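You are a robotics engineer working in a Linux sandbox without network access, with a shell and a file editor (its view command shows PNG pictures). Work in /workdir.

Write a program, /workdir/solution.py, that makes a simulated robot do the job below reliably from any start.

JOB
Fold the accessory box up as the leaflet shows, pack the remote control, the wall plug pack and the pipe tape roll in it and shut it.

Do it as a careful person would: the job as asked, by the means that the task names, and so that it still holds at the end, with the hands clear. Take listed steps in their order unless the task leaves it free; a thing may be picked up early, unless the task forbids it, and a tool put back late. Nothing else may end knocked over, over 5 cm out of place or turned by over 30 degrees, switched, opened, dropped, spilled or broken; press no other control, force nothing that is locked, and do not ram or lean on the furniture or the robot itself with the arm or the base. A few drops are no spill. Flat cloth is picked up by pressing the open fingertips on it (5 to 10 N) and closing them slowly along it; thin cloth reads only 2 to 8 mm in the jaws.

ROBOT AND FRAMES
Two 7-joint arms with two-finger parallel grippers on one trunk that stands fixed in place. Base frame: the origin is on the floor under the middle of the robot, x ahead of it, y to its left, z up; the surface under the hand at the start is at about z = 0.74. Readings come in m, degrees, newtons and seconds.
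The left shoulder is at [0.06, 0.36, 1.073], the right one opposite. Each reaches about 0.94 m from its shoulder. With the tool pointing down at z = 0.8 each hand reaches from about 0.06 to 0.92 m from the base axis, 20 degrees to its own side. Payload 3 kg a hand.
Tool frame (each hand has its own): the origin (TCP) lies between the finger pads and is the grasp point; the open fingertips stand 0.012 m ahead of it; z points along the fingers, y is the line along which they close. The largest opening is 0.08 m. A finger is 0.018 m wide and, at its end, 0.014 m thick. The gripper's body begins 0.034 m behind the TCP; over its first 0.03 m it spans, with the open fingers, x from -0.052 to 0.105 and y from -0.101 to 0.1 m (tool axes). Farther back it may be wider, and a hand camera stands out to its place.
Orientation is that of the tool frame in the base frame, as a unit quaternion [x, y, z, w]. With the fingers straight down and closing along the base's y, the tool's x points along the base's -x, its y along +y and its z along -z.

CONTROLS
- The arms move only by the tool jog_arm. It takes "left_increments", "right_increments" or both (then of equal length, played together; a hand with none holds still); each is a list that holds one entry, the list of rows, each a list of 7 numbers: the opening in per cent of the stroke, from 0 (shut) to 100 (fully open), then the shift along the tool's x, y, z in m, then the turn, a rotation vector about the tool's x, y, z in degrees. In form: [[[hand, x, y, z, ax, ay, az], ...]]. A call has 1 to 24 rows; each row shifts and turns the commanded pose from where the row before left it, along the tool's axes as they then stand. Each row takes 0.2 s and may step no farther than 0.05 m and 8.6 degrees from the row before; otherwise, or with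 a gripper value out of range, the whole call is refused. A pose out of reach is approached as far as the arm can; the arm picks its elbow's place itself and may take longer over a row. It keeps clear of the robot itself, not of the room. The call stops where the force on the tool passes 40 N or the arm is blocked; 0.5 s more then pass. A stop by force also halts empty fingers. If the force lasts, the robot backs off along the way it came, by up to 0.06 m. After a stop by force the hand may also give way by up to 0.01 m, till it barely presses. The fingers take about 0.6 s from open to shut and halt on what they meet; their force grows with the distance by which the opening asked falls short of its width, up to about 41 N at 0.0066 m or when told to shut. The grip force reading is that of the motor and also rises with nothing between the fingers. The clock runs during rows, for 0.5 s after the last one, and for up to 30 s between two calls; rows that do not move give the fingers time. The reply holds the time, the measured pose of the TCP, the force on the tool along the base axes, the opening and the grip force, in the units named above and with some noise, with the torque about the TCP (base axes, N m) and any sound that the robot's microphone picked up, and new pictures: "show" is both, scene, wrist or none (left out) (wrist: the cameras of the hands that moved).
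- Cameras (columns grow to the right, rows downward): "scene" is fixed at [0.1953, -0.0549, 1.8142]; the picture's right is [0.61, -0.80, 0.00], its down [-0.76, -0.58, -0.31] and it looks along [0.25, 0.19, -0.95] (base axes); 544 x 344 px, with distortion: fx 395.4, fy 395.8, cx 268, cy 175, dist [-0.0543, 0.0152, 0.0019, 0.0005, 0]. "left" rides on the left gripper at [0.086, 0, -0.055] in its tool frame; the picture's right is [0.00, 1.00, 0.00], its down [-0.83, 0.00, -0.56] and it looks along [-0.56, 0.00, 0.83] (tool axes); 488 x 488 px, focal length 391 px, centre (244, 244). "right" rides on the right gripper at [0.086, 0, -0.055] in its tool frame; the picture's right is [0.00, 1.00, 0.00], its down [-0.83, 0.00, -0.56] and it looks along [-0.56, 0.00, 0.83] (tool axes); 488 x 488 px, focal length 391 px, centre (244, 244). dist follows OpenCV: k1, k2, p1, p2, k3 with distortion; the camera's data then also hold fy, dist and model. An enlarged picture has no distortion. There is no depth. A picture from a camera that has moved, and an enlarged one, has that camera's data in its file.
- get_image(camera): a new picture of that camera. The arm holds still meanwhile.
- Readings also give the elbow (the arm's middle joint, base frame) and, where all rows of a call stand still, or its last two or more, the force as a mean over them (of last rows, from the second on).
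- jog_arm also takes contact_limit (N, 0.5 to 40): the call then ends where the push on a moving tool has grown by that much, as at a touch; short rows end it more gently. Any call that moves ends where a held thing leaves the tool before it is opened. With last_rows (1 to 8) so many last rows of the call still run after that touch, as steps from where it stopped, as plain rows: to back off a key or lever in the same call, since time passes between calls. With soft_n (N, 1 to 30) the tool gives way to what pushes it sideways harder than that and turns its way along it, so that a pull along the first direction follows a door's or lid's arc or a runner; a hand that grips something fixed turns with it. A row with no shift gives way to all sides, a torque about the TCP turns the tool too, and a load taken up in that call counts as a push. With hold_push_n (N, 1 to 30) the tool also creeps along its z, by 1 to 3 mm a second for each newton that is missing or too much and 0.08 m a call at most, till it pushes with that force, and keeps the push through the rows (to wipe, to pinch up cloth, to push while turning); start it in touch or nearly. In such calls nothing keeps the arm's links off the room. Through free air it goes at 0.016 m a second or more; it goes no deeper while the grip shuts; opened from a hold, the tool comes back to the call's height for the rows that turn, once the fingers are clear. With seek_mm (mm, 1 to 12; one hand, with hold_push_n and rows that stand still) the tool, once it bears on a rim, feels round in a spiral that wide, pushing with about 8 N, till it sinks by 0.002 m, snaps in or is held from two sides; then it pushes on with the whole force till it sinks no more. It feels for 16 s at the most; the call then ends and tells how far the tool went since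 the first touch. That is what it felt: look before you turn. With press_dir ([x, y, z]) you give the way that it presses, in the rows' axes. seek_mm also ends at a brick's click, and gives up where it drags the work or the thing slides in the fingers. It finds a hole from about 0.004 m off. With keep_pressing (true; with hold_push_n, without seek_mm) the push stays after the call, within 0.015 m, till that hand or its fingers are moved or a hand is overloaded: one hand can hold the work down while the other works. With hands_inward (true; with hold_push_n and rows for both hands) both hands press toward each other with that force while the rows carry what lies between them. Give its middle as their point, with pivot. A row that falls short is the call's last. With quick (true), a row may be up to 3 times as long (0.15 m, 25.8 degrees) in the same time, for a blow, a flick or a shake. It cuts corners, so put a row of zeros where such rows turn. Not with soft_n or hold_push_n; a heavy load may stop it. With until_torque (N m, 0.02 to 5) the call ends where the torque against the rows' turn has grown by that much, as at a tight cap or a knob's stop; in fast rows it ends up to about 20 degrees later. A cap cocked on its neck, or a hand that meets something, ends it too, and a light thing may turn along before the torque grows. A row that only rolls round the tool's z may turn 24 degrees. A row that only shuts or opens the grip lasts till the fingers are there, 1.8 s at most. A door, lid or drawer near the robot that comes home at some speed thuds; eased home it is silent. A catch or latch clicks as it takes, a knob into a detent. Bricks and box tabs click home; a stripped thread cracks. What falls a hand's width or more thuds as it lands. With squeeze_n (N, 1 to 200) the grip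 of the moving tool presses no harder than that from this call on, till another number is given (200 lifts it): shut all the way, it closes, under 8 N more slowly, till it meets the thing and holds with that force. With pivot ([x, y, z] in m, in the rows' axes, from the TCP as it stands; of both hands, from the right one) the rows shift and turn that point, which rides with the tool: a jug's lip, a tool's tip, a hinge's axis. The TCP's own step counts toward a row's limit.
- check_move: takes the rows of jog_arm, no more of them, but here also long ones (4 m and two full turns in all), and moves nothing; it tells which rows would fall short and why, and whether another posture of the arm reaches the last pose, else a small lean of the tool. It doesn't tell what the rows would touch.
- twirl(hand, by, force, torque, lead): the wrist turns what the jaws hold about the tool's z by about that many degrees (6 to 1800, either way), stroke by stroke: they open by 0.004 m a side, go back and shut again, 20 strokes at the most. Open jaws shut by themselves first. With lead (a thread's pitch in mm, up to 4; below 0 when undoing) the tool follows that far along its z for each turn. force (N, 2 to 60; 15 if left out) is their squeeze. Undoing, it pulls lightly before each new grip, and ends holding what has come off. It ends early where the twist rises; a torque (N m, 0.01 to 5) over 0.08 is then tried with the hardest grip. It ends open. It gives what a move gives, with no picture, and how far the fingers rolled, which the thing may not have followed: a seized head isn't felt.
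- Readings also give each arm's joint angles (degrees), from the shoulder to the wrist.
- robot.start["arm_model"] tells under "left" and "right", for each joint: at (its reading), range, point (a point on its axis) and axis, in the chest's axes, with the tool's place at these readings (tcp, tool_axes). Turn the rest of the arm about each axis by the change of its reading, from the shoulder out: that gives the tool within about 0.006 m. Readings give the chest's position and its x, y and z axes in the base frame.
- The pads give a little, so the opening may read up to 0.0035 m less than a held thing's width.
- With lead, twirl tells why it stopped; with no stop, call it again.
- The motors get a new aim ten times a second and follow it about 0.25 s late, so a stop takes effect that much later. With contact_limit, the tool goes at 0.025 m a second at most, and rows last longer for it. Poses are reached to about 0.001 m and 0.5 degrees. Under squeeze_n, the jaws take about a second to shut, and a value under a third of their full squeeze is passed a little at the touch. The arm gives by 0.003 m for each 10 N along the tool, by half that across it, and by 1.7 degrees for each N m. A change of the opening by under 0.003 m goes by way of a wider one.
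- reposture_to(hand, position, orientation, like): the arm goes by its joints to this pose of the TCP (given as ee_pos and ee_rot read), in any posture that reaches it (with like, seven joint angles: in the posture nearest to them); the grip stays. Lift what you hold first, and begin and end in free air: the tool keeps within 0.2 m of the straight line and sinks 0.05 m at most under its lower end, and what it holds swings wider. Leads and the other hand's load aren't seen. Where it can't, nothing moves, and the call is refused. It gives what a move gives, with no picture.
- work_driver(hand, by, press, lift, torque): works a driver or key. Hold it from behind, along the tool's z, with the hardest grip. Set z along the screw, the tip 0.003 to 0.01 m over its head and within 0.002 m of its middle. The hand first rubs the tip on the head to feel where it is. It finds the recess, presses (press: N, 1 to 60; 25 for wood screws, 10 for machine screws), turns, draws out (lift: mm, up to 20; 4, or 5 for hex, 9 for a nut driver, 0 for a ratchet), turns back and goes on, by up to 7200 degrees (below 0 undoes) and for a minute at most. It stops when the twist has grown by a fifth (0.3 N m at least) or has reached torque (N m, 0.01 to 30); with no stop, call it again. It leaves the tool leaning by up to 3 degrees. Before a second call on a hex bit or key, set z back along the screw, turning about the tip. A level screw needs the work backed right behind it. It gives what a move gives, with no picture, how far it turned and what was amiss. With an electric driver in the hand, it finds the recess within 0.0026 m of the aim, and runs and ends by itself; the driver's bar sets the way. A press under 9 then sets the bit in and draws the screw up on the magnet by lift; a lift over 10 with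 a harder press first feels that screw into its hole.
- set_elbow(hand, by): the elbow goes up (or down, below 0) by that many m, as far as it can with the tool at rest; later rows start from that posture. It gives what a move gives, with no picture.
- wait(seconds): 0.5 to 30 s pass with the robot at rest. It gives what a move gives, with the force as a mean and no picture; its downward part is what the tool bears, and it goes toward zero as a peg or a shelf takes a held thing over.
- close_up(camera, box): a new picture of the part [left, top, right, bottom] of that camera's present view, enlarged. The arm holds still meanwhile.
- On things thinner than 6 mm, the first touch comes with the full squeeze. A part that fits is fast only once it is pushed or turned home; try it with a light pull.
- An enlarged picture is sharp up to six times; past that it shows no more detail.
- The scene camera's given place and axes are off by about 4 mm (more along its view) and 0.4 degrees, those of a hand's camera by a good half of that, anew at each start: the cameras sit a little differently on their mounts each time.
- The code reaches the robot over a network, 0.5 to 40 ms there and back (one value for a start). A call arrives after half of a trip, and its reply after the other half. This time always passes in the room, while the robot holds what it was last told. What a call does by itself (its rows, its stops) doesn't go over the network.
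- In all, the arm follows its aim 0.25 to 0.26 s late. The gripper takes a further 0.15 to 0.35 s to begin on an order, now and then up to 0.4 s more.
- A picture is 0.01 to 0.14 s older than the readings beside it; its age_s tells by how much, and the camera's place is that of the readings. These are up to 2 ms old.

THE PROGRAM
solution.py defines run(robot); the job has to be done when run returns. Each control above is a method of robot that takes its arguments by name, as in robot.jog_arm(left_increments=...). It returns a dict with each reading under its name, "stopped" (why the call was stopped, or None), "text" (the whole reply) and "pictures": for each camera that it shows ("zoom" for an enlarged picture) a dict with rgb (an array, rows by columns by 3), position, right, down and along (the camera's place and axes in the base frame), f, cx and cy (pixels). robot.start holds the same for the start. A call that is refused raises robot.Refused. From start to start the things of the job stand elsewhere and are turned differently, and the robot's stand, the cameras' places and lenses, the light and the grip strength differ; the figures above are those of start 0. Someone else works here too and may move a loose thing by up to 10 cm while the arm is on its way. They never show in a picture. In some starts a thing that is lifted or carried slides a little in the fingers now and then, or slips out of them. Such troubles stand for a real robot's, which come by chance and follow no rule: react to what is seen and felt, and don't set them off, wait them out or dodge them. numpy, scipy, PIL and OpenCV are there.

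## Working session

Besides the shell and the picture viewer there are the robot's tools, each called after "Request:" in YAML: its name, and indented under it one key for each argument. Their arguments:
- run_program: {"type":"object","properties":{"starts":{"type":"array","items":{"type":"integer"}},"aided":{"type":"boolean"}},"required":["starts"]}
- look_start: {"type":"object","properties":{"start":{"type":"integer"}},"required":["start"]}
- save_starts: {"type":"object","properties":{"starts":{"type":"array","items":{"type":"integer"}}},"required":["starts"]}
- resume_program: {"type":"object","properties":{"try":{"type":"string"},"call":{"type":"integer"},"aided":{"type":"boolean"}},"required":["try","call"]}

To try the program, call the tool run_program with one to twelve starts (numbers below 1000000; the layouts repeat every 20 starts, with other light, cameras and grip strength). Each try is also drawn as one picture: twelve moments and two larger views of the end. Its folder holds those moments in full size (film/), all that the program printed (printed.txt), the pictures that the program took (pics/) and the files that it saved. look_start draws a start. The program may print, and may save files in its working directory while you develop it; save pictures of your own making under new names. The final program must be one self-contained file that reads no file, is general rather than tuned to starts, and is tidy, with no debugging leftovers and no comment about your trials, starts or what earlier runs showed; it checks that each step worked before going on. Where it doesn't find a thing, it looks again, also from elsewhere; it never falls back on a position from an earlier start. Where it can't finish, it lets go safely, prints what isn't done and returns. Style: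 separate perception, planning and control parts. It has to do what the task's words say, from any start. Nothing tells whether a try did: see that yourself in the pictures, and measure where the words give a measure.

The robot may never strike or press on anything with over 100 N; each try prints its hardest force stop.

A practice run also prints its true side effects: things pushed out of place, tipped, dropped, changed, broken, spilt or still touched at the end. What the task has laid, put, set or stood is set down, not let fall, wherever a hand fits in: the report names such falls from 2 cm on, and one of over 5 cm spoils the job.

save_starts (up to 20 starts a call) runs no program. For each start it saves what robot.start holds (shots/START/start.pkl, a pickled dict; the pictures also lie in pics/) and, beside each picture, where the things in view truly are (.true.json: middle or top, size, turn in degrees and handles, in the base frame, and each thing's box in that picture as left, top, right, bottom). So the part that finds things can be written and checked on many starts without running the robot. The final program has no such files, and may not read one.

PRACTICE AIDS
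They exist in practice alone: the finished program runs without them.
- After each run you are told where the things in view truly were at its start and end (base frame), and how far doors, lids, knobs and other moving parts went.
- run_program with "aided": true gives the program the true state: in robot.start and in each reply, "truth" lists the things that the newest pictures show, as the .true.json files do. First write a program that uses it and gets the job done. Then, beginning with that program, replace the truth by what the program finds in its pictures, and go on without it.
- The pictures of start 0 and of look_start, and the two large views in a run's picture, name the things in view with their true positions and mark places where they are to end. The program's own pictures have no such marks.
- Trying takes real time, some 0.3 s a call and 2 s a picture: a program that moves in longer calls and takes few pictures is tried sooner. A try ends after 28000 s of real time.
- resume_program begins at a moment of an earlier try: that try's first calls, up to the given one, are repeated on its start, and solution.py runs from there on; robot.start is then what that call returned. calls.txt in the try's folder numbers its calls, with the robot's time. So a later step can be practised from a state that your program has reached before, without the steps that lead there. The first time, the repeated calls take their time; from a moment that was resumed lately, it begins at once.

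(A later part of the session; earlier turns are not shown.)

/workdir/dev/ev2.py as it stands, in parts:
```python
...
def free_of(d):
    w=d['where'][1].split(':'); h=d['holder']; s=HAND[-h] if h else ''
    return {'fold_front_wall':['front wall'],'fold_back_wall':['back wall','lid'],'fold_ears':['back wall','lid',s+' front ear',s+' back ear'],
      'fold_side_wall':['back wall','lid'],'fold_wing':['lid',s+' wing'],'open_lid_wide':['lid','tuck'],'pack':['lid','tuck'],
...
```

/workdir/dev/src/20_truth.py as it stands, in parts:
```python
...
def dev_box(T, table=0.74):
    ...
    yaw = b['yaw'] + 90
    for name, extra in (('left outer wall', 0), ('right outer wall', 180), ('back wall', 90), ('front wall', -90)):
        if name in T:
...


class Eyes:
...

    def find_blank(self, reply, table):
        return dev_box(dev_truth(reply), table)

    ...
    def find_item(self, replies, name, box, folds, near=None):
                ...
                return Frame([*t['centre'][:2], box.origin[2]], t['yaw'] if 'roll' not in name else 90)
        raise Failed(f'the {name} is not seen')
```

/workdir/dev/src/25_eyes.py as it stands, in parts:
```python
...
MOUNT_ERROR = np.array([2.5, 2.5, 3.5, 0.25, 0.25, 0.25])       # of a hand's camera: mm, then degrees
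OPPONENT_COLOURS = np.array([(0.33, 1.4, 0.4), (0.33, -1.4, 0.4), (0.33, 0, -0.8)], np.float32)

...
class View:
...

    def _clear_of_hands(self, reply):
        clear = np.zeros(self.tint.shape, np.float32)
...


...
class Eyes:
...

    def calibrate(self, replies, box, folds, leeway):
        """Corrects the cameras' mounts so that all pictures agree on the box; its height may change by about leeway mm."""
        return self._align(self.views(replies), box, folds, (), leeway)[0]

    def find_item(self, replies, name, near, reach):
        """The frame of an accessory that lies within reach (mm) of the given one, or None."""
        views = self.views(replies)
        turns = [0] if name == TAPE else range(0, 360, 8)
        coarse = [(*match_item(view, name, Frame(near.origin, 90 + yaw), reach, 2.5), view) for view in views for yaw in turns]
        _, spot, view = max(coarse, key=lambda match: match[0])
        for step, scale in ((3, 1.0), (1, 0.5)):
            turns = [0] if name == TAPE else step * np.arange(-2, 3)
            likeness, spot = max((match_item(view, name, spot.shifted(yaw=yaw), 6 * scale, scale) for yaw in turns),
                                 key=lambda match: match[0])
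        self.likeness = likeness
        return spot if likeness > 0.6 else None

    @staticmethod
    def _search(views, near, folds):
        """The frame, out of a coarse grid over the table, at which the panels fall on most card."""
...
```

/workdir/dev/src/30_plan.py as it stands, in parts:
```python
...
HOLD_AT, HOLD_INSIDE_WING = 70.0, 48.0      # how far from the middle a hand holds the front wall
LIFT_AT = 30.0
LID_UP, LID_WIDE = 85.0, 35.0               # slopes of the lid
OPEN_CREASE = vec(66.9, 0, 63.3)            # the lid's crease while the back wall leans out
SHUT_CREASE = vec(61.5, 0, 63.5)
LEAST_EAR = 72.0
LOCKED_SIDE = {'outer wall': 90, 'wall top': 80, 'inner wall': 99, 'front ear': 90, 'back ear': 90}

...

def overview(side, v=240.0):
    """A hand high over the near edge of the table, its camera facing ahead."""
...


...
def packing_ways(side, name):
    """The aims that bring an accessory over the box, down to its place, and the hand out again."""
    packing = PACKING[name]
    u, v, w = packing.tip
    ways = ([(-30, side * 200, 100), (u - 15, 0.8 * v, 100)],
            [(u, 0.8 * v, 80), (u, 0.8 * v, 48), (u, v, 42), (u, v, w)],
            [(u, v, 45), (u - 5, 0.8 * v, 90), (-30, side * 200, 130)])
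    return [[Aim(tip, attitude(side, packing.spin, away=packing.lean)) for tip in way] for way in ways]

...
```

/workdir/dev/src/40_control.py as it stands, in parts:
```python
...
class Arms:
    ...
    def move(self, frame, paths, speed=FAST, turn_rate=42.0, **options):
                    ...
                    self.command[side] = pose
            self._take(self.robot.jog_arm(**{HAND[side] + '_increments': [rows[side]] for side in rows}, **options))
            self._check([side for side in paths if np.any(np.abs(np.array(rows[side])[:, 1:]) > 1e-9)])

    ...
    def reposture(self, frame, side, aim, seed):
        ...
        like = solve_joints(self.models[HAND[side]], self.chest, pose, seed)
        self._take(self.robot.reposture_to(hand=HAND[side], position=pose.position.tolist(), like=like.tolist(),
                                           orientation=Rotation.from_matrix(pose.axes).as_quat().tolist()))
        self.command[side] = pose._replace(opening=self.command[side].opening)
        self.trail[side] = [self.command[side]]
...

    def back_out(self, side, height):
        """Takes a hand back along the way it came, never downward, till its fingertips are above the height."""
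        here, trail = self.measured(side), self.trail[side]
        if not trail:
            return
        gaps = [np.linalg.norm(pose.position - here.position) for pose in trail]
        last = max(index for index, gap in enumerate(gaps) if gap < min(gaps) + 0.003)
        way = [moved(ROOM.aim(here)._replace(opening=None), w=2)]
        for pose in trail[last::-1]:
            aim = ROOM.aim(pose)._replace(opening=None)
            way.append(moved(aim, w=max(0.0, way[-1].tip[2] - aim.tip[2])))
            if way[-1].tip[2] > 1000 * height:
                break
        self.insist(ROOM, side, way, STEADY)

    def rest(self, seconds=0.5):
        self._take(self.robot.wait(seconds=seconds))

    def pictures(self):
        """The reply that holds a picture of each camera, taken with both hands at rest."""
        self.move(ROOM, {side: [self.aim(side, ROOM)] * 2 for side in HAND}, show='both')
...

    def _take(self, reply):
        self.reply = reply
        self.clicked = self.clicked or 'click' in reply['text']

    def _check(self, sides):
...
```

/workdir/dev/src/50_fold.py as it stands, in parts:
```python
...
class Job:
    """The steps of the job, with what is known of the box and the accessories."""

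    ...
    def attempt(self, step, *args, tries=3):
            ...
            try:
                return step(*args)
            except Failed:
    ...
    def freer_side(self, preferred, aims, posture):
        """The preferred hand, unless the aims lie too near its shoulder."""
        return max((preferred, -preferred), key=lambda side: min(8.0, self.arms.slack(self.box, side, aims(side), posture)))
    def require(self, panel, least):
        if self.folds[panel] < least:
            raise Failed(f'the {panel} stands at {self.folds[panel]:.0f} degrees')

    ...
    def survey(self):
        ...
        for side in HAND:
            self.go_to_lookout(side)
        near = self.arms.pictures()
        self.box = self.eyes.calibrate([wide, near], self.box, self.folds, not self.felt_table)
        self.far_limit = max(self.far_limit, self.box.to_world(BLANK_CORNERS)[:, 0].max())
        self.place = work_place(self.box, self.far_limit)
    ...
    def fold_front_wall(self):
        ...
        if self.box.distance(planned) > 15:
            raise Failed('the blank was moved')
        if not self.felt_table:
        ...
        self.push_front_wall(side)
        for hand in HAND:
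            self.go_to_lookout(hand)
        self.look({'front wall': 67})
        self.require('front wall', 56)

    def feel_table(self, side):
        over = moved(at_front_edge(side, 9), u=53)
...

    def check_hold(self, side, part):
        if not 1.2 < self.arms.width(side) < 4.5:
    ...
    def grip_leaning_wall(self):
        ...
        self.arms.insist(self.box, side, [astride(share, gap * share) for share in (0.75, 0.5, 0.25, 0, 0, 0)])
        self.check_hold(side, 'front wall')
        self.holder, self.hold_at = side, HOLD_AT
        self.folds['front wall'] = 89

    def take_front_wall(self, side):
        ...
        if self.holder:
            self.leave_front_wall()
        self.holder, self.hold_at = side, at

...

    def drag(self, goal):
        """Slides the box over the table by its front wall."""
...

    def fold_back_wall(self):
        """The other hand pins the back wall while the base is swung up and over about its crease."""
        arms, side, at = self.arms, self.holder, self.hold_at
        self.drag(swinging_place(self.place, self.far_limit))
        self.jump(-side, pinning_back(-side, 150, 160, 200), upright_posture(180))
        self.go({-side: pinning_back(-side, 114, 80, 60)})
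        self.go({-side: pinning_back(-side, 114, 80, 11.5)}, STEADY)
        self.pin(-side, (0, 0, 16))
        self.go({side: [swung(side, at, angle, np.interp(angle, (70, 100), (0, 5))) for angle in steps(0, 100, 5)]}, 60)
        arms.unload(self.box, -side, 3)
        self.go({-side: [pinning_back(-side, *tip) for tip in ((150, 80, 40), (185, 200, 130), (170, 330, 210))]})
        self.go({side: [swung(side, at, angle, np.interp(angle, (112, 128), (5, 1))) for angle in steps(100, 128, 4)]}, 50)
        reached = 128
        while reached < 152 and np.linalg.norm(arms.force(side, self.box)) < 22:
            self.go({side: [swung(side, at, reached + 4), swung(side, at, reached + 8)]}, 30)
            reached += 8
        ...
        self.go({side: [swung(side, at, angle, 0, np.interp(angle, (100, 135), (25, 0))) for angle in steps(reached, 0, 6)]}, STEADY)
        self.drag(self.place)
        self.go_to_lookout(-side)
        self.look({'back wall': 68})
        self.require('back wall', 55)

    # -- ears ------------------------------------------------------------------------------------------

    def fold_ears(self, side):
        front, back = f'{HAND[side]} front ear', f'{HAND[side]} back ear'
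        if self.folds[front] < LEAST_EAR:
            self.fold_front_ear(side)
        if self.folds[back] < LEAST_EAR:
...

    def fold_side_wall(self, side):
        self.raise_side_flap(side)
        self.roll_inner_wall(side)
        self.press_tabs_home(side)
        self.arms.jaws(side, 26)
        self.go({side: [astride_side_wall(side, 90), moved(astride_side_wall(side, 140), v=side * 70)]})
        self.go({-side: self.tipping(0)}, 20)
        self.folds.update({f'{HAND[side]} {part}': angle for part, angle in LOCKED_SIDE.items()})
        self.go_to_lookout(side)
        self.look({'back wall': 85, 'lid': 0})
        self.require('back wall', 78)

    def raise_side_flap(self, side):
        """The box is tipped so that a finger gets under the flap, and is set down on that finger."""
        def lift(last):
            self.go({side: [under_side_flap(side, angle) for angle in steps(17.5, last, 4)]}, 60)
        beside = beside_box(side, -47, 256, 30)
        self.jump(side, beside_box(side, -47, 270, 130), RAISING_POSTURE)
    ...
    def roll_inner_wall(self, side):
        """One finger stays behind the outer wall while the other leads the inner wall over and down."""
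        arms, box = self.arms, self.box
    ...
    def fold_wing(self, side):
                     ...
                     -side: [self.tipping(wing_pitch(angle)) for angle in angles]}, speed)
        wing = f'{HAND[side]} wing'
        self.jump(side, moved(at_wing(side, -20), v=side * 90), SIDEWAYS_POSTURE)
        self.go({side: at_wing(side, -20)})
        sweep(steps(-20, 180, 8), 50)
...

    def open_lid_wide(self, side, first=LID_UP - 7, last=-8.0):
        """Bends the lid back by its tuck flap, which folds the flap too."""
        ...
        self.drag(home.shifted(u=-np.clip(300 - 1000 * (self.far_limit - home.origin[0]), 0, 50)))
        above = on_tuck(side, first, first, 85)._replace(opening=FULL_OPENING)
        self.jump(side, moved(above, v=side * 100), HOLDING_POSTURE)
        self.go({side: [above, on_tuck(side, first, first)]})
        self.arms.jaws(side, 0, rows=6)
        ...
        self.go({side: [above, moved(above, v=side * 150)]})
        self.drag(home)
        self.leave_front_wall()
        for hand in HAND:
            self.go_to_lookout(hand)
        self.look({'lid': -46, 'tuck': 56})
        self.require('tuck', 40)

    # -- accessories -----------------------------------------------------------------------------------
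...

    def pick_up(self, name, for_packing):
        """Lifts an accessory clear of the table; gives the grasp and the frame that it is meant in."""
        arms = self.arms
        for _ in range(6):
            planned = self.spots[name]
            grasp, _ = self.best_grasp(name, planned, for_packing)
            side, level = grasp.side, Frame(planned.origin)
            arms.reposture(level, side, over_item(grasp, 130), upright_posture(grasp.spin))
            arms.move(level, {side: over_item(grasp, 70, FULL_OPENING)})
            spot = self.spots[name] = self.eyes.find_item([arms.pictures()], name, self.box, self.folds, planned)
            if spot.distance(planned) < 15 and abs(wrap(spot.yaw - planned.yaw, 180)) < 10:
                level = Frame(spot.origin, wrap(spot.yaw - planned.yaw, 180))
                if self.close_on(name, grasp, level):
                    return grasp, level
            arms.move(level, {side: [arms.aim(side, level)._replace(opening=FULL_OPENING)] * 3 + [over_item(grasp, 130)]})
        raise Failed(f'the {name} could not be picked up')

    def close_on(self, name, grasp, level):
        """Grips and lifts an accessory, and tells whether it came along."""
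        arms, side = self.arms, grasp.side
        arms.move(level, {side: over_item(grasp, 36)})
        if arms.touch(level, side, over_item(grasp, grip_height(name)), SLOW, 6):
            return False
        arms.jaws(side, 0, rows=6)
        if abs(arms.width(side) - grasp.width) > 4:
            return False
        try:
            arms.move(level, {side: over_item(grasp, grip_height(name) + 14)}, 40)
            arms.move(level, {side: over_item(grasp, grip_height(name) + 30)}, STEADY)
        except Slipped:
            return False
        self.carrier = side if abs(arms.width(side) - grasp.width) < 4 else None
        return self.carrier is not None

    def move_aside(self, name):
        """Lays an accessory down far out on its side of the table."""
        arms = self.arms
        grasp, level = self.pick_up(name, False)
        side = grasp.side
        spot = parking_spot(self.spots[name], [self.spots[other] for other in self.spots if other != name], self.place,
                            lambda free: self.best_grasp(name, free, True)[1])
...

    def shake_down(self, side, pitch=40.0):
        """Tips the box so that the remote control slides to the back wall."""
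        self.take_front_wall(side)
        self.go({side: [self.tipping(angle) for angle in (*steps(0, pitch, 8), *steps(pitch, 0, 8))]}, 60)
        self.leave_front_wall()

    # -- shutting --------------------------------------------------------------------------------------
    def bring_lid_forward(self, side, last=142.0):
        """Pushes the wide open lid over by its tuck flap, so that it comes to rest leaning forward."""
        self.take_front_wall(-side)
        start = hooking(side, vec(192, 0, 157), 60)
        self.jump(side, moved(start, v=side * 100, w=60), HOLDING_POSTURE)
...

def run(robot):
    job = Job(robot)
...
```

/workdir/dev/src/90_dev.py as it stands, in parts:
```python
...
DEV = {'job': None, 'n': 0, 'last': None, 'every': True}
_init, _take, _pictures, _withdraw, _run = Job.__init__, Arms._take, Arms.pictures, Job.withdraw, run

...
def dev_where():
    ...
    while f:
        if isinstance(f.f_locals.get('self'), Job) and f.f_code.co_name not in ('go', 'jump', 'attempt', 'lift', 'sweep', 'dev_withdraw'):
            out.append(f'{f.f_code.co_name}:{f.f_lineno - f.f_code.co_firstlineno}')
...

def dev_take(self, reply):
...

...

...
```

```bash
cd /workdir/dev; cp -r src src_041
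python - <<'E'
p='src/25_eyes.py'; s=open(p).read()
old=s[s.index("    def find_item(self"):s.index("    @staticmethod\n    def _search")]
s=s.replace(old,'''    def find_item(self, replies, name, near, reach=None):
        """The frame of an accessory that lies within reach (mm) of the given one, else anywhere in view; or None."""
        def likeness(match):
            return match[0] - 0.3 * np.linalg.norm(match[2].position - match[1].origin)
        matches = []
        for view in self.views(replies):
            middle = near.origin if reach else view.aimed_at(near.origin[2])
            matches += [(*match_item(view, name, Frame(middle, 90 + yaw), reach or 340, 2.5), view)
                        for yaw in ([0] if name == TAPE else range(0, 360, 8))]
        best, spot, view = max(matches, key=likeness)
        for step, scale in ((3, 1.0), (1, 0.5)):
            turns = [0] if name == TAPE else step * np.arange(-2, 3)
            best, spot = max((match_item(view, name, spot.shifted(yaw=yaw), 6 * scale, scale) for yaw in turns),
                             key=lambda match: match[0])
        self.likeness = best
        return spot if best > LEAST_LIKENESS else None

''')
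s=s.replace('''    def _clear_of_hands''','''    def aimed_at(self, height):
        """The point at that height which lies in the middle of the picture."""
        return self.position + self.axes[2] * (height - self.position[2]) / min(self.axes[2, 2], -0.3)

    def _clear_of_hands''')
s=s.replace("OPPONENT_COLOURS = ","LEAST_LIKENESS = 0.61\nOPPONENT_COLOURS = ")
open(p,'w').write(s)

p='src/20_truth.py'; s=open(p).read()
s=s[:s.index("    def find_blank")]+'''    def calibrate(self, replies, box, folds, leeway):
        return box

    def find_box(self, replies, near, folds, free=()):
        T = dev_truth(replies[-1])
        return dev_box(T, near.origin[2]) if 'accessory box' in T else near, {**folds, **{k: T[k]['now'] for k in free if k in T}}

    def find_item(self, replies, name, near, reach=None):
        for reply in replies[::-1]:
            t = dev_truth(reply).get(name)
            if t:
                f = Frame([*t['centre'][:2], near.origin[2]], t['yaw'] if 'roll' not in name else 90)
                return f if reach is None or f.distance(near) < 1.2 * reach else None


'''
open(p,'w').write(s)

p='src/40_control.py'; s=open(p).read()
s=s.replace("""            self._take(self.robot.jog_arm(**{HAND[side] + '_increments': [rows[side]] for side in rows}, **options))
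""","""            self._call('jog_arm', **{HAND[side] + '_increments': [rows[side]] for side in rows}, **options)
""")
s=s.replace("""        self._take(self.robot.reposture_to(hand=HAND[side], position=pose.position.tolist(), like=like.tolist(),
                                           orientation=Rotation.from_matrix(pose.axes).as_quat().tolist()))
""","""        self._call('reposture_to', hand=HAND[side], position=pose.position.tolist(), like=like.tolist(),
                   orientation=Rotation.from_matrix(pose.axes).as_quat().tolist())
""")
s=s.replace("""        self._take(self.robot.wait(seconds=seconds))
""","""        self._call('wait', seconds=seconds)
""")
s=s.replace("""    def _take(self, reply):
        self.reply = reply
        self.clicked = self.clicked or 'click' in reply['text']
""","""    def _call(self, control, **arguments):
        try:
            self.reply = getattr(self.robot, control)(**arguments)
        except self.robot.Refused as refusal:
            raise Failed(f'the robot refused a move: {refusal}') from refusal
        self.clicked = self.clicked or 'click' in self.reply['text']
""")
open(p,'w').write(s)

p='src/30_plan.py'; s=open(p).read()
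s=s.replace("LEAST_EAR = 72.0\n","LEAST_WALL, LEAST_EAR, LEAST_WING = 55.0, 72.0, 84.0        # angles at which a fold will do\n")
s=s.replace('''    """The aims that bring an accessory over the box, down to its place, and the hand out again."""''','''    """The aims that bring an accessory over the box, into it and to its place, and the hand out again."""''')
s=s.replace("""    ways = ([(-30, side * 200, 100), (u - 15, 0.8 * v, 100)],
            [(u, 0.8 * v, 80), (u, 0.8 * v, 48), (u, v, 42), (u, v, w)],
""","""    ways = ([(-30, side * 200, 92), (u - 15, 0.8 * v, 92)],
            [(u, 0.8 * v, 80), (u, 0.8 * v, 50), (u, v, 44)],
            [(u, v, w)],
""")
open(p,'w').write(s)
E
cat > /tmp/head.py <<'E'
# ======================================================================================================
# The job
# ======================================================================================================

Load = namedtuple('Load', 'name grasp level')       # level is the frame in which the grasp is meant


class Job:
    """The steps of the job, with what is known of the box and the accessories."""

    def __init__(self, robot):
        self.arms = Arms(robot)
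        self.eyes = Eyes()
        self.box = TABLE
        self.folds = dict.fromkeys(PANELS, 0.0)
        self.locked = set()                         # the sides whose walls have clicked home
        self.spots = {}                             # of the accessories on the table
        self.far_limit = 0.0                        # up to this x the table is known to be free
        self.place = None                           # where the box is folded
        self.felt_table = False
        self.holder, self.hold_at = None, HOLD_AT   # the hand on the front wall
        self.first_side = None
        self.load = None

    # -- helpers ---------------------------------------------------------------------------------------

    def go(self, paths, speed=FAST, **options):
        self.arms.move(self.box, paths, speed, **options)

    def jump(self, side, aim, posture):
        self.arms.reposture(self.box, side, aim, posture)

    def freer_side(self, preferred, aims, posture):
        """The preferred hand, unless the aims lie too near its shoulder."""
        return max((preferred, -preferred), key=lambda side: min(8.0, self.arms.slack(self.box, side, aims(side), posture)))

    def require(self, panel, least):
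        if self.folds[panel] < least:
            raise Failed(f'the {panel} stands at {self.folds[panel]:.0f} degrees')

    # -- getting over trouble --------------------------------------------------------------------------

    def attempt(self, step, *args, tries=4):
        """Runs a step; where it fails, the hands back out, the box is measured anew and the step is run again."""
        for count in range(1, tries + 1):
            try:
                if count > 1:
                    self.withdraw()
                    self.look_again()
                return step(*args)
            except Failed:
                if count == tries:
                    raise

    def withdraw(self):
        """Frees each hand but the one that still holds the box, which sets the box down."""
        arms = self.arms
        if self.holder and not self.has_card(self.holder):
            self.holder = None
        if self.load and abs(arms.width(self.load.grasp.side) - self.load.grasp.width) > 8:
            self.load = None
        for side in HAND:
            if self.load and side == self.load.grasp.side:
                arms.back_out(side, self.box.origin[2] + 0.09)
                self.lay_aside()
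            elif side != self.holder:
                arms.unload(self.box, side, 1, CREEP)
                if arms.width(side) > arms.command[side].opening + 1:
                    arms.jaws(side, min(FULL_OPENING, arms.width(side) + 20))
                arms.back_out(side, self.box.origin[2] + 0.13)
        if self.holder:
            arms.back_down(self.holder, self.box.pose(self.tipping(0)))

    def let_go(self):
        """Leaves everything standing on the table, with the hands clear of it."""
        for step in (self.withdraw, self.release, self.go_to_lookouts):
            try:
                step()
            except Failed as trouble:
                print(f'While letting go: {trouble}.')

    # -- looking ---------------------------------------------------------------------------------------

    def go_to_lookout(self, side):
        between = Frame((self.box.origin + TABLE.origin) / 2)
        if np.linalg.norm(self.arms.tip(side, between) - lookout(side).tip) > 40:
            self.arms.reposture(between, side, lookout(side), upright_posture(90))
        if self.arms.width(side) < FULL_OPENING - 5:
            self.arms.jaws(side, FULL_OPENING, rows=1)

    def go_to_lookouts(self):
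        for side in HAND:
            if side != self.holder:
                self.go_to_lookout(side)

    def look_over_table(self, v):
        for side in HAND:
            self.arms.reposture(TABLE, side, overview(side, v), upright_posture(0))
        self.arms.move(TABLE, {side: overview(side, v) for side in HAND})
        return self.arms.pictures()

    def survey(self):
        """Finds the blank and the accessories from two places for each hand; gives the pictures."""
        free = ['front wall'] if self.felt_table else []
        for v in OVERVIEWS:
            replies = [self.look_over_table(v)]
            self.go_to_lookouts()
            replies.append(self.arms.pictures())
            try:
                self.box, self.folds = self.eyes.find_box(replies, self.box, self.folds, free)
                break
            except Failed:
                if v == OVERVIEWS[-1]:
                    raise
        if not self.felt_table:
            self.box = self.eyes.calibrate(replies, self.box, self.folds, 2.0)
        self.far_limit = max(self.far_limit, self.box.to_world(BLANK_CORNERS)[:, 0].max())
        self.place = work_place(self.box, self.far_limit)
        for name in ITEMS:
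            self.spots[name] = self.eyes.find_item(replies, name, self.box) or self.seek(name)
        return replies

    def seek(self, name):
        """Looks for an accessory all over the table."""
        for v in OVERVIEWS:
            spot = self.eyes.find_item([self.look_over_table(v)], name, self.box)
            self.go_to_lookouts()
            if spot:
                return spot
        raise Failed(f'the {name} is not seen')

    def look(self, expected=()):
        """Measures where the box is and how the panels stand whose angles are expected; gives how far it was off."""
        seen, self.folds = self.eyes.find_box([self.arms.pictures()], self.box, {**self.folds, **dict(expected)}, list(expected))
        off = self.box.distance(seen)
        if self.holder:
            aside = self.box.to_local(seen.origin)[1]
            self.box = self.box.shifted(v=aside)
            self.hold_at -= self.holder * aside
        else:
            self.box = seen
        return off

    def look_from_above(self, expected=()):
        self.go_to_lookouts()
        self.look(expected)

    def look_again(self):
        """Measures every large panel that is free to have moved."""
        if self.felt_table:
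            names = ['back wall', 'lid', 'tuck'] + ['front wall'] * (not self.holder)
            names += [f'{HAND[side]} {part}' for side in set(HAND) - self.locked for part in ('outer wall', 'inner wall')]
            self.look_from_above({name: self.folds[name] for name in names})

    # -- front wall ------------------------------------------------------------------------------------

    def fold_front_wall(self):
        if self.folds['front wall'] < LEAST_WALL:
            self.raise_front_wall()
        self.hold(self.freer_side(facing_side(self.box), lambda hand: [over_front_wall(hand, -80, HOLD_AT, 110)],
                                  HOLDING_POSTURE))
        self.first_side = -self.holder

    def raise_front_wall(self):
        surveyed = self.survey()
        for name in ITEMS:
            if in_the_way(name, self.spots[name], self.box, self.place, self.far_limit):
                self.pick_up(name, False)
                self.lay_aside()
        side = self.freer_side(facing_side(self.box), lambda hand: [at_front_edge(hand, 30), before_front_wall(hand, 120)],
                               NEAR_POSTURE)
        self.jump(-side, moved(pinning_base(-side, 200), -8, -side * 180), PINNING_POSTURE)
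        self.jump(side, moved(at_front_edge(side, 100), u=48), NEAR_POSTURE)
        self.go({side: moved(at_front_edge(side, 70), u=38), -side: pinning_base(-side, 60)})
        if self.look() > 8:
            raise Failed('the blank was moved')
        if not self.felt_table:
            self.feel_table(side)
            self.eyes.calibrate(surveyed, self.box, self.folds, 0.3)
        if self.folds['front wall'] < 18:
            self.pry_front_wall(side)
        else:
            self.go({side: [at_front_edge(side, 70), at_front_edge(side, 8)], -side: pinning_base(-side, 12)}, STEADY)
            self.pin(-side, (5, 0, 25))
        self.push_front_wall(side)
        self.look_from_above({'front wall': 66})
        self.require('front wall', LEAST_WALL)

E
python - <<'E'
p='/workdir/dev/src/50_fold.py'; s=open(p).read()
s=open('/tmp/head.py').read()+s[s.index("    def feel_table"):]
def sub(a,b,new):
    global s
    s=s.replace(s[s.index(a):s.index(b)],new)
def rep(a,b):
    global s
    assert a in s,a
    s=s.replace(a,b)
sub("    def check_hold","    def drag",'''    def has_card(self, side):
        return 1.2 < self.arms.width(side) < 4.5

    def check_hold(self, side, part):
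        if not self.has_card(side):
            raise Failed(f'the {HAND[side]} hand does not have the {part} in its jaws')

    def hold(self, side):
        """Sees to it that this hand, and no other, holds the front wall."""
        if side == self.holder:
            return
        at = HOLD_INSIDE_WING if self.folds[f'{HAND[side]} wing'] > 45 else HOLD_AT
        if self.holder or self.locked:
            self.grip_upright_wall(side, at)
        else:
            self.grip_leaning_wall(side, at)
        self.check_hold(side, 'front wall')
        self.release()
        self.holder, self.hold_at = side, at
        self.folds['front wall'] = 89

    def grip_leaning_wall(self, side, at):
        """The jaws close on the front wall, which still leans out, and set it upright."""
        def astride(share, opening):
            return moved(holding(side, at), u=-45 * cos(angle) * share)._replace(opening=opening)
        angle = self.folds['front wall']
        gap = CARD + 34 * abs(cos(angle))
        self.jump(side, moved(astride(1, None), w=100), HOLDING_POSTURE)
        self.go({side: moved(astride(1, gap + 30), w=60)}, STEADY)
        self.lower_over_wall(side, astride(1, None))
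        self.arms.jaws(side, gap + 3, rows=2)
        self.arms.insist(self.box, side, [astride(share, gap * share) for share in (0.75, 0.5, 0.25, 0, 0, 0, 0)])

    def grip_upright_wall(self, side, at):
        self.jump(side, over_front_wall(side, -95, 170, 150), HOLDING_POSTURE)
        self.go({side: [over_front_wall(side, -95, at, 110, 36), over_front_wall(side, -HALF_DEPTH, at, 85)]})
        self.lower_over_wall(side, holding(side, at))
        self.arms.jaws(side, 0, rows=6)

    def lower_over_wall(self, side, aim):
        """Lowers open jaws astride the front wall; a box that nobody holds is first checked to be in its place."""
        if not self.holder and self.look() > 10:
            raise Failed('the box was moved')
        self.go({side: aim}, STEADY)

    def release(self):
        side, self.holder = self.holder, None
        if side:
            self.arms.jaws(side, 36)
            self.go({side: [over_front_wall(side, -HALF_DEPTH, self.hold_at, 73), over_front_wall(side, -100, self.hold_at, 85),
                            over_front_wall(side, -100, 170, 130)]})

''')
rep('''    def fold_back_wall(self):
        """The other hand pins the back wall while the base is swung up and over about its crease."""
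        arms, side, at = self.arms, self.holder, self.hold_at
        self.drag(swinging_place(self.place, self.far_limit))
''','''    def fold_back_wall(self):
        self.hold(-self.first_side)
        if self.folds['back wall'] < LEAST_WALL:
            self.swing_base_over()
        self.drag(self.place)
        self.look_from_above({'back wall': 68, 'lid': 6})
        self.require('back wall', LEAST_WALL)

    def swing_base_over(self):
        """The other hand pins the back wall while the base is swung up and over about its crease."""
        arms, side, at = self.arms, self.holder, self.hold_at
        first = self.folds['back wall'] * (self.folds['back wall'] > 8)
        self.drag(swinging_place(self.place, self.far_limit))
        self.go({side: [swung(side, at, angle) for angle in steps(0, first, 5)]}, 60)
''')
rep("for angle in steps(0, 100, 5)]}, 60)","for angle in steps(first, 100, 5)]}, 60)")
rep('''STEADY)
        self.drag(self.place)
        self.go_to_lookout(-side)
        self.look({'back wall': 68})
        self.require('back wall', 55)
''','''STEADY)
        self.check_hold(side, 'front wall')
''')
rep('''        if self.folds[front] < LEAST_EAR:
''','''        self.hold(-side)
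        if self.folds[front] < LEAST_EAR:
''')
rep('''        self.go_to_lookout(side)
        self.look({front: 91, back: 88, 'back wall': self.folds['back wall']})
''','''        self.look_from_above({'back wall': self.folds['back wall'], 'lid': self.folds['lid'], front: 93, back: 91})
''')
sub("    def fold_side_wall","    def raise_side_flap",'''    def fold_side_wall(self, side):
        self.hold(-side)
        if side not in self.locked:
            self.raise_side_flap(side)
            self.roll_inner_wall(side)
            self.press_tabs_home(side)
            self.locked.add(side)
            self.folds.update({f'{HAND[side]} {part}': angle for part, angle in LOCKED_SIDE.items()})
            self.arms.jaws(side, 26)
            self.go({side: [astride_side_wall(side, 90), moved(astride_side_wall(side, 140), v=side * 70)]})
            self.go({-side: self.tipping(0)}, 20)
        outer = f'{HAND[side]} outer wall'
        self.look_from_above({'back wall': 85, 'lid': self.folds['lid'], outer: 90})
        self.require(outer, 80)
        self.require('back wall', 76)

''')
rep('''        wing = f'{HAND[side]} wing'
''','''        wing = f'{HAND[side]} wing'
        self.hold(-side)
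''')
rep('''        self.go_to_lookout(side)
        self.look({wing: 95, 'lid': 0})
        self.require(wing, 87)
''','''        self.look_from_above({'lid': 0, wing: 96})
        self.require(wing, LEAST_WING)
''')
sub("    def open_lid_wide","        above = on_tuck(side, first",'''    def open_lid(self):
        if self.folds['lid'] > -30 or self.folds['tuck'] < 42:
            self.bend_lid_back(self.first_side)
        if self.holder:
            self.drag(self.place)
            self.release()
        self.look_from_above({'lid': -47, 'tuck': 56})
        self.require('tuck', 42)

    def bend_lid_back(self, side, last=-8.0):
        """Bends the lid back by its tuck flap, which folds the flap too."""
        def tuck(lid):
            return np.interp(lid, (last, first), (last + 100, first + self.folds['tuck']))
        first = LID_UP - 7 + min(0.0, self.folds['lid'] + 7)
        self.hold(-side)
        self.drag(self.place.shifted(u=-np.clip(300 - 1000 * (self.far_limit - self.place.origin[0]), 0, 50)))
''')
rep("above = on_tuck(side, first, first, 85)","above = on_tuck(side, first, tuck(first), 85)")
rep("[above, on_tuck(side, first, first)]","[above, on_tuck(side, first, tuck(first))]")
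rep('''        self.drag(home)
        self.leave_front_wall()
        for hand in HAND:
            self.go_to_lookout(hand)
        self.look({'lid': -46, 'tuck': 56})
        self.require('tuck', 40)
''','''        self.folds.update({'lid': -47, 'tuck': 56})
''')
sub("    def pick_up","    def shake_down",'''    def pick_up(self, name, for_packing):
        """Lifts an accessory clear of the table, looking at it once more from just above."""
        arms = self.arms
        for _ in range(6):
            planned = self.spots[name]
            grasp, _ = self.best_grasp(name, planned, for_packing)
            side, level = grasp.side, Frame(planned.origin)
            self.go_to_lookout(-side)
            arms.reposture(level, side, over_item(grasp, 130), upright_posture(grasp.spin))
            arms.move(level, {side: over_item(grasp, 70, FULL_OPENING)})
            spot = self.eyes.find_item([arms.pictures()], name, planned, 130)
            if spot and spot.distance(planned) < 15 and abs(wrap(spot.yaw - planned.yaw, 180)) < 10:
                level = Frame(spot.origin, wrap(spot.yaw - planned.yaw, 180))
                if self.close_on(Load(name, grasp, level)):
                    return
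            arms.jaws(side, FULL_OPENING)
            arms.move(level, {side: over_item(grasp, 130)})
            self.spots[name] = spot or self.seek(name)
        raise Failed(f'the {name} could not be picked up')

    def close_on(self, load):
        """Grips and lifts an accessory, and tells whether it came along."""
        arms, (name, grasp, level) = self.arms, load
        arms.move(level, {grasp.side: over_item(grasp, 38)})
        if arms.touch(level, grasp.side, over_item(grasp, grip_height(name)), SLOW, 6):
            return False
        arms.jaws(grasp.side, 0, rows=6)
        for lift, speed in ((14, 40), (30, STEADY)):
            if abs(arms.width(grasp.side) - grasp.width) > 4:
                return False
            try:
                arms.move(level, {grasp.side: over_item(grasp, grip_height(name) + lift)}, speed)
            except Slipped:
                return False
        self.load = load
        return True

    def lay_aside(self):
        """Lays the carried accessory down far out on its side of the table."""
        arms, (name, grasp, level) = self.arms, self.load
        side, low = grasp.side, grip_height(name)
        spot = parking_spot(self.spots[name], [self.spots[other] for other in self.spots if other != name], self.place,
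                            lambda free: self.best_grasp(name, free, True)[1])
        level = Frame(spot.origin, level.yaw)
        arms.move(level, {side: over_item(grasp, arms.tip(side, level)[2])}, 1.5 * STEADY)
        arms.move(level, {side: over_item(grasp, low + 12)}, STEADY)
        arms.touch(level, side, over_item(grasp, low - 1), 6, 3)
        self.load, self.spots[name] = None, spot
        arms.jaws(side, FULL_OPENING)
        arms.move(level, {side: over_item(grasp, 130)})

    def pack(self, name):
        if not self.is_packed(name):
            self.put_in_box(name)
            self.look_from_above()
            if not self.is_packed(name):
                raise Failed(f'the {name} is not seen in the box')
        self.spots.pop(name, None)
        if name == REMOTE:
            self.shake_down(LEFT)

    def is_packed(self, name):
        """Whether the pictures that were just taken show an accessory inside the box."""
        spot = self.eyes.find_item([self.arms.reply], name, self.box.shifted(w=CARD), 90)
        return bool(spot) and bool(np.all(abs(self.box.to_local(spot.origin)[:2]) < (HALF_DEPTH - 12, HALF_WIDTH - 20)))

    def put_in_box(self, name):
        arms = self.arms
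        if self.best_grasp(name, self.spots[name], True)[1] > 0:
            self.pick_up(name, False)
            self.lay_aside()
        self.pick_up(name, True)
        grasp = self.load.grasp
        way_over, way_in, way_down, way_out = packing_ways(grasp.side, name)
        self.go({grasp.side: way_over}, 0.7 * FAST)
        if self.look() > 10:
            self.go({grasp.side: way_over[-1]}, STEADY)
        self.go({grasp.side: way_in}, 50)
        arms.touch(self.box, grasp.side, way_down, 15, 5)
        self.load = None
        arms.jaws(grasp.side, grasp.width + 5)
        self.go({grasp.side: way_out}, 1.5 * STEADY)

''')
rep('''        self.take_front_wall(side)
        self.go({side: [self.tipping(angle) for angle in (*steps(0, pitch, 8), *steps(pitch, 0, 8))]}, 60)
        self.leave_front_wall()
''','''        self.hold(side)
        self.go({side: [self.tipping(angle) for angle in (*steps(0, pitch, 8), *steps(pitch, 0, 8))]}, 60)
        self.release()
        self.look_from_above()
''')
rep("        self.take_front_wall(-side)\n        start","        self.hold(-side)\n        start")
rep("        self.leave_front_wall()\n        self.go_to_lookout(-side)","        self.release()\n        self.go_to_lookout(-side)")
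rep('''        self.go_to_lookout(side)
        self.look({'lid': 18, 'tuck': 56})
''','''        self.look_from_above({'lid': 18, 'tuck': 56})
''')
s=s[:s.index("        for hand in HAND:\n            self.go_to_lookout(hand)\n        self.look({'lid': 94")]+'''        self.look_from_above({'lid': 94, 'tuck': 85})
        self.require('lid', 84)
        self.require('tuck', 75)


def run(robot):
    job = Job(robot)
    tasks = [('folding the front wall', job.fold_front_wall),
             ('folding the back wall', job.fold_back_wall),
             ('folding in the first two ears', lambda: job.fold_ears(-job.first_side)),
             ('folding in the other two ears', lambda: job.fold_ears(job.first_side)),
             ('locking the first side wall', lambda: job.fold_side_wall(job.first_side)),
             ('locking the other side wall', lambda: job.fold_side_wall(-job.first_side)),
             ('folding the first lid wing', lambda: job.fold_wing(-job.first_side)),
             ('folding the other lid wing', lambda: job.fold_wing(job.first_side)),
             ('folding the tuck flap', job.open_lid),
             *((f'packing the {name}', lambda name=name: job.pack(name)) for name in ITEMS),
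             ('bringing the lid forward', lambda: job.bring_lid_forward(RIGHT)),
             ('shutting the lid', lambda: job.shut_lid(RIGHT))]
    for index, (title, task) in enumerate(tasks):
        try:
            job.attempt(task)
        except Failed as trouble:
            job.let_go()
            print(f'Gave up {title}: {trouble}. Not done: {", ".join(title for title, _ in tasks[index:])}.')
            return
    print('The box is folded, packed and shut.')
'''
rep("def attempt(self, step, *args, tries=4):","def attempt(self, step, tries=5):")
rep("return step(*args)","return step()")
rep('''        self.folds['front wall'] = 89
''','''        self.folds['front wall'] = 89.0
''')
rep('''        self.release()
        self.look_from_above({'lid': -47''','''        self.release()
        self.look_from_above({'lid': -47''')
open(p,'w').write(s)

p='/workdir/dev/src/30_plan.py'; s=open(p).read()
s=s.replace("LIFT_AT = 30.0\n","LIFT_AT = 30.0\nOVERVIEWS = (240.0, 390.0, 160.0)           # how far to each side the hands look over the table\n").replace("def overview(side, v=240.0)","def overview(side, v)")
open(p,'w').write(s)
p='/workdir/dev/src/40_control.py'; s=open(p).read()
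old=s[s.index("    def back_out"):s.index("    def rest")]
s=s.replace(old,'''    def back_out(self, side, height):
        """Takes a hand back along the way it came, never downward, till its fingertips are above the height."""
        way = [ROOM.aim(self.measured(side))._replace(opening=None)]
        for aim in self._way_back(side):
            if way[-1].tip[2] > 1000 * height:
                break
            way.append(moved(aim, w=max(0.0, way[-1].tip[2] - aim.tip[2])))
        way.append(moved(way[-1], w=max(0.0, 1000 * height - way[-1].tip[2])))
        self.insist(ROOM, side, way, STEADY)

    def back_down(self, side, goal):
        """Takes a hand back along the way it came, till it is at the height of the goal, and then to the goal."""
        goal, way = ROOM.aim(goal), []
        for aim in self._way_back(side):
            if aim.tip[2] < goal.tip[2] + 8:
                break
            way.append(aim)
        self.insist(ROOM, side, way + [goal], 50)

''')
s=s.replace('''    def _call(self, control''','''    def _way_back(self, side):
        """The aims that a hand has passed, from where it stands backward."""
        here, trail = self.measured(side).position, self.trail[side]
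        gaps = [np.linalg.norm(pose.position - here) for pose in trail]
        passed = [index for index, gap in enumerate(gaps) if gap < min(gaps) + 0.003]
        return [ROOM.aim(pose)._replace(opening=None) for pose in trail[passed[-1]::-1]] if trail else []

    def _call(self, control''')
open(p,'w').write(s)

p='/workdir/dev/src/90_dev.py'; s=open(p).read()
s=s.replace("_init, _take, _pictures, _withdraw, _run = Job.__init__, Arms._take, Arms.pictures, Job.withdraw, run","_init, _take, _pictures, _attempt, _run, _look, _item = Job.__init__, Arms._call, Arms.pictures, Job.attempt, run, Job.look, Eyes.find_item")
s=s.replace("'sweep', 'dev_withdraw')","'sweep', 'dev_attempt', 'dev_step', 'dev_look', 'look_from_above', 'look')")
s=s.replace("def dev_take(self, reply):","def dev_take(self, control, **arguments):").replace("    _take(self, reply)\n","    _take(self, control, **arguments)\n    reply = self.reply\n")
old=s[s.index("def dev_withdraw"):s.index("def run(robot)")]
s=s.replace(old,'''def dev_attempt(self, step, **k):
    def dev_step():
        try:
            return step()
        except Failed as e:
            dev_log(f"!!! FAIL {DEV['n']} {[x.name for x in traceback.extract_tb(e.__traceback__) if hasattr(Job, x.name)][-2:]} {str(e)[:100]}", True)
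            raise
    return _attempt(self, dev_step, **k)


def dev_look(self, expected=()):
    try:
        return _look(self, expected)
    finally:
        T = dev_truth(self.arms.reply)
        text = f"{DEV['n']:3d} SEEN fit {getattr(self.eyes, 'fit', 1):.2f} " + ' '.join(
            f"{''.join(w[0] for w in k.split())} {self.folds[k]:.0f}/" + (f"{T[k]['now']:.0f}" if k in T else '?') for k in expected)
        if 'accessory box' in T:
            text += f" err {np.round(self.box.to_local(T['accessory box']['centre'])[:2], 1).tolist()} {wrap(dev_box(T).yaw - self.box.yaw):.1f}"
        dev_log(text)


def dev_item(self, replies, name, near, reach=None):
    spot = _item(self, replies, name, near, reach)
    t = dev_truth(replies[-1]).get(name) or dev_truth(replies[0]).get(name)
    dev_log(f"{DEV['n']:3d} ITEM {name} like {getattr(self, 'likeness', 1):.2f} " + (str(np.round(spot.to_local(t['centre'])[:2], 1).tolist()) if spot and t else str(spot and np.round(spot.origin, 3))))
    return spot


''')
s=s.replace("Job.__init__, Arms._take, Arms.pictures, Job.withdraw = dev_init, dev_take, dev_pictures, dev_withdraw","Job.__init__, Arms._call, Arms.pictures, Job.attempt, Job.look, Eyes.find_item = dev_init, dev_take, dev_pictures, dev_attempt, dev_look, dev_item")
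open(p,'w').write(s)
E
grep -n "Refused" fake.py | head -3; (python t.py 12 > /tmp/t12.txt 2>&1 &) ; python t.py 16 > /tmp/t16.txt 2>&1; sleep 25; for f in /tmp/t12.txt /tmp/t16.txt; do grep -E '!!!|EXC|Gave|The box is|TOUCH.*leaflet|^calls' $f | cut -c1-250; done
```

```text
57:class Refused(Exception): pass
59:    Refused=Refused; tag=''
154:        if not ok: raise Refused('no posture')
The box is folded, packed and shut.
TOUCH 179.4 ('fold_back_ear', 'leaflet', 'right body')
TOUCH 222.3 ('fold_back_ear', 'leaflet', 'left body')
TOUCH 447.3 ('shake_down', 'leaflet', 'tuck flap')
calls 336 time 591 hardest 30
The box is folded, packed and shut.
TOUCH 238.4 ('fold_back_ear', 'leaflet', 'right body')
TOUCH 461.8 ('shake_down', 'leaflet', 'tuck flap')
calls 349 time 604 hardest 28
```

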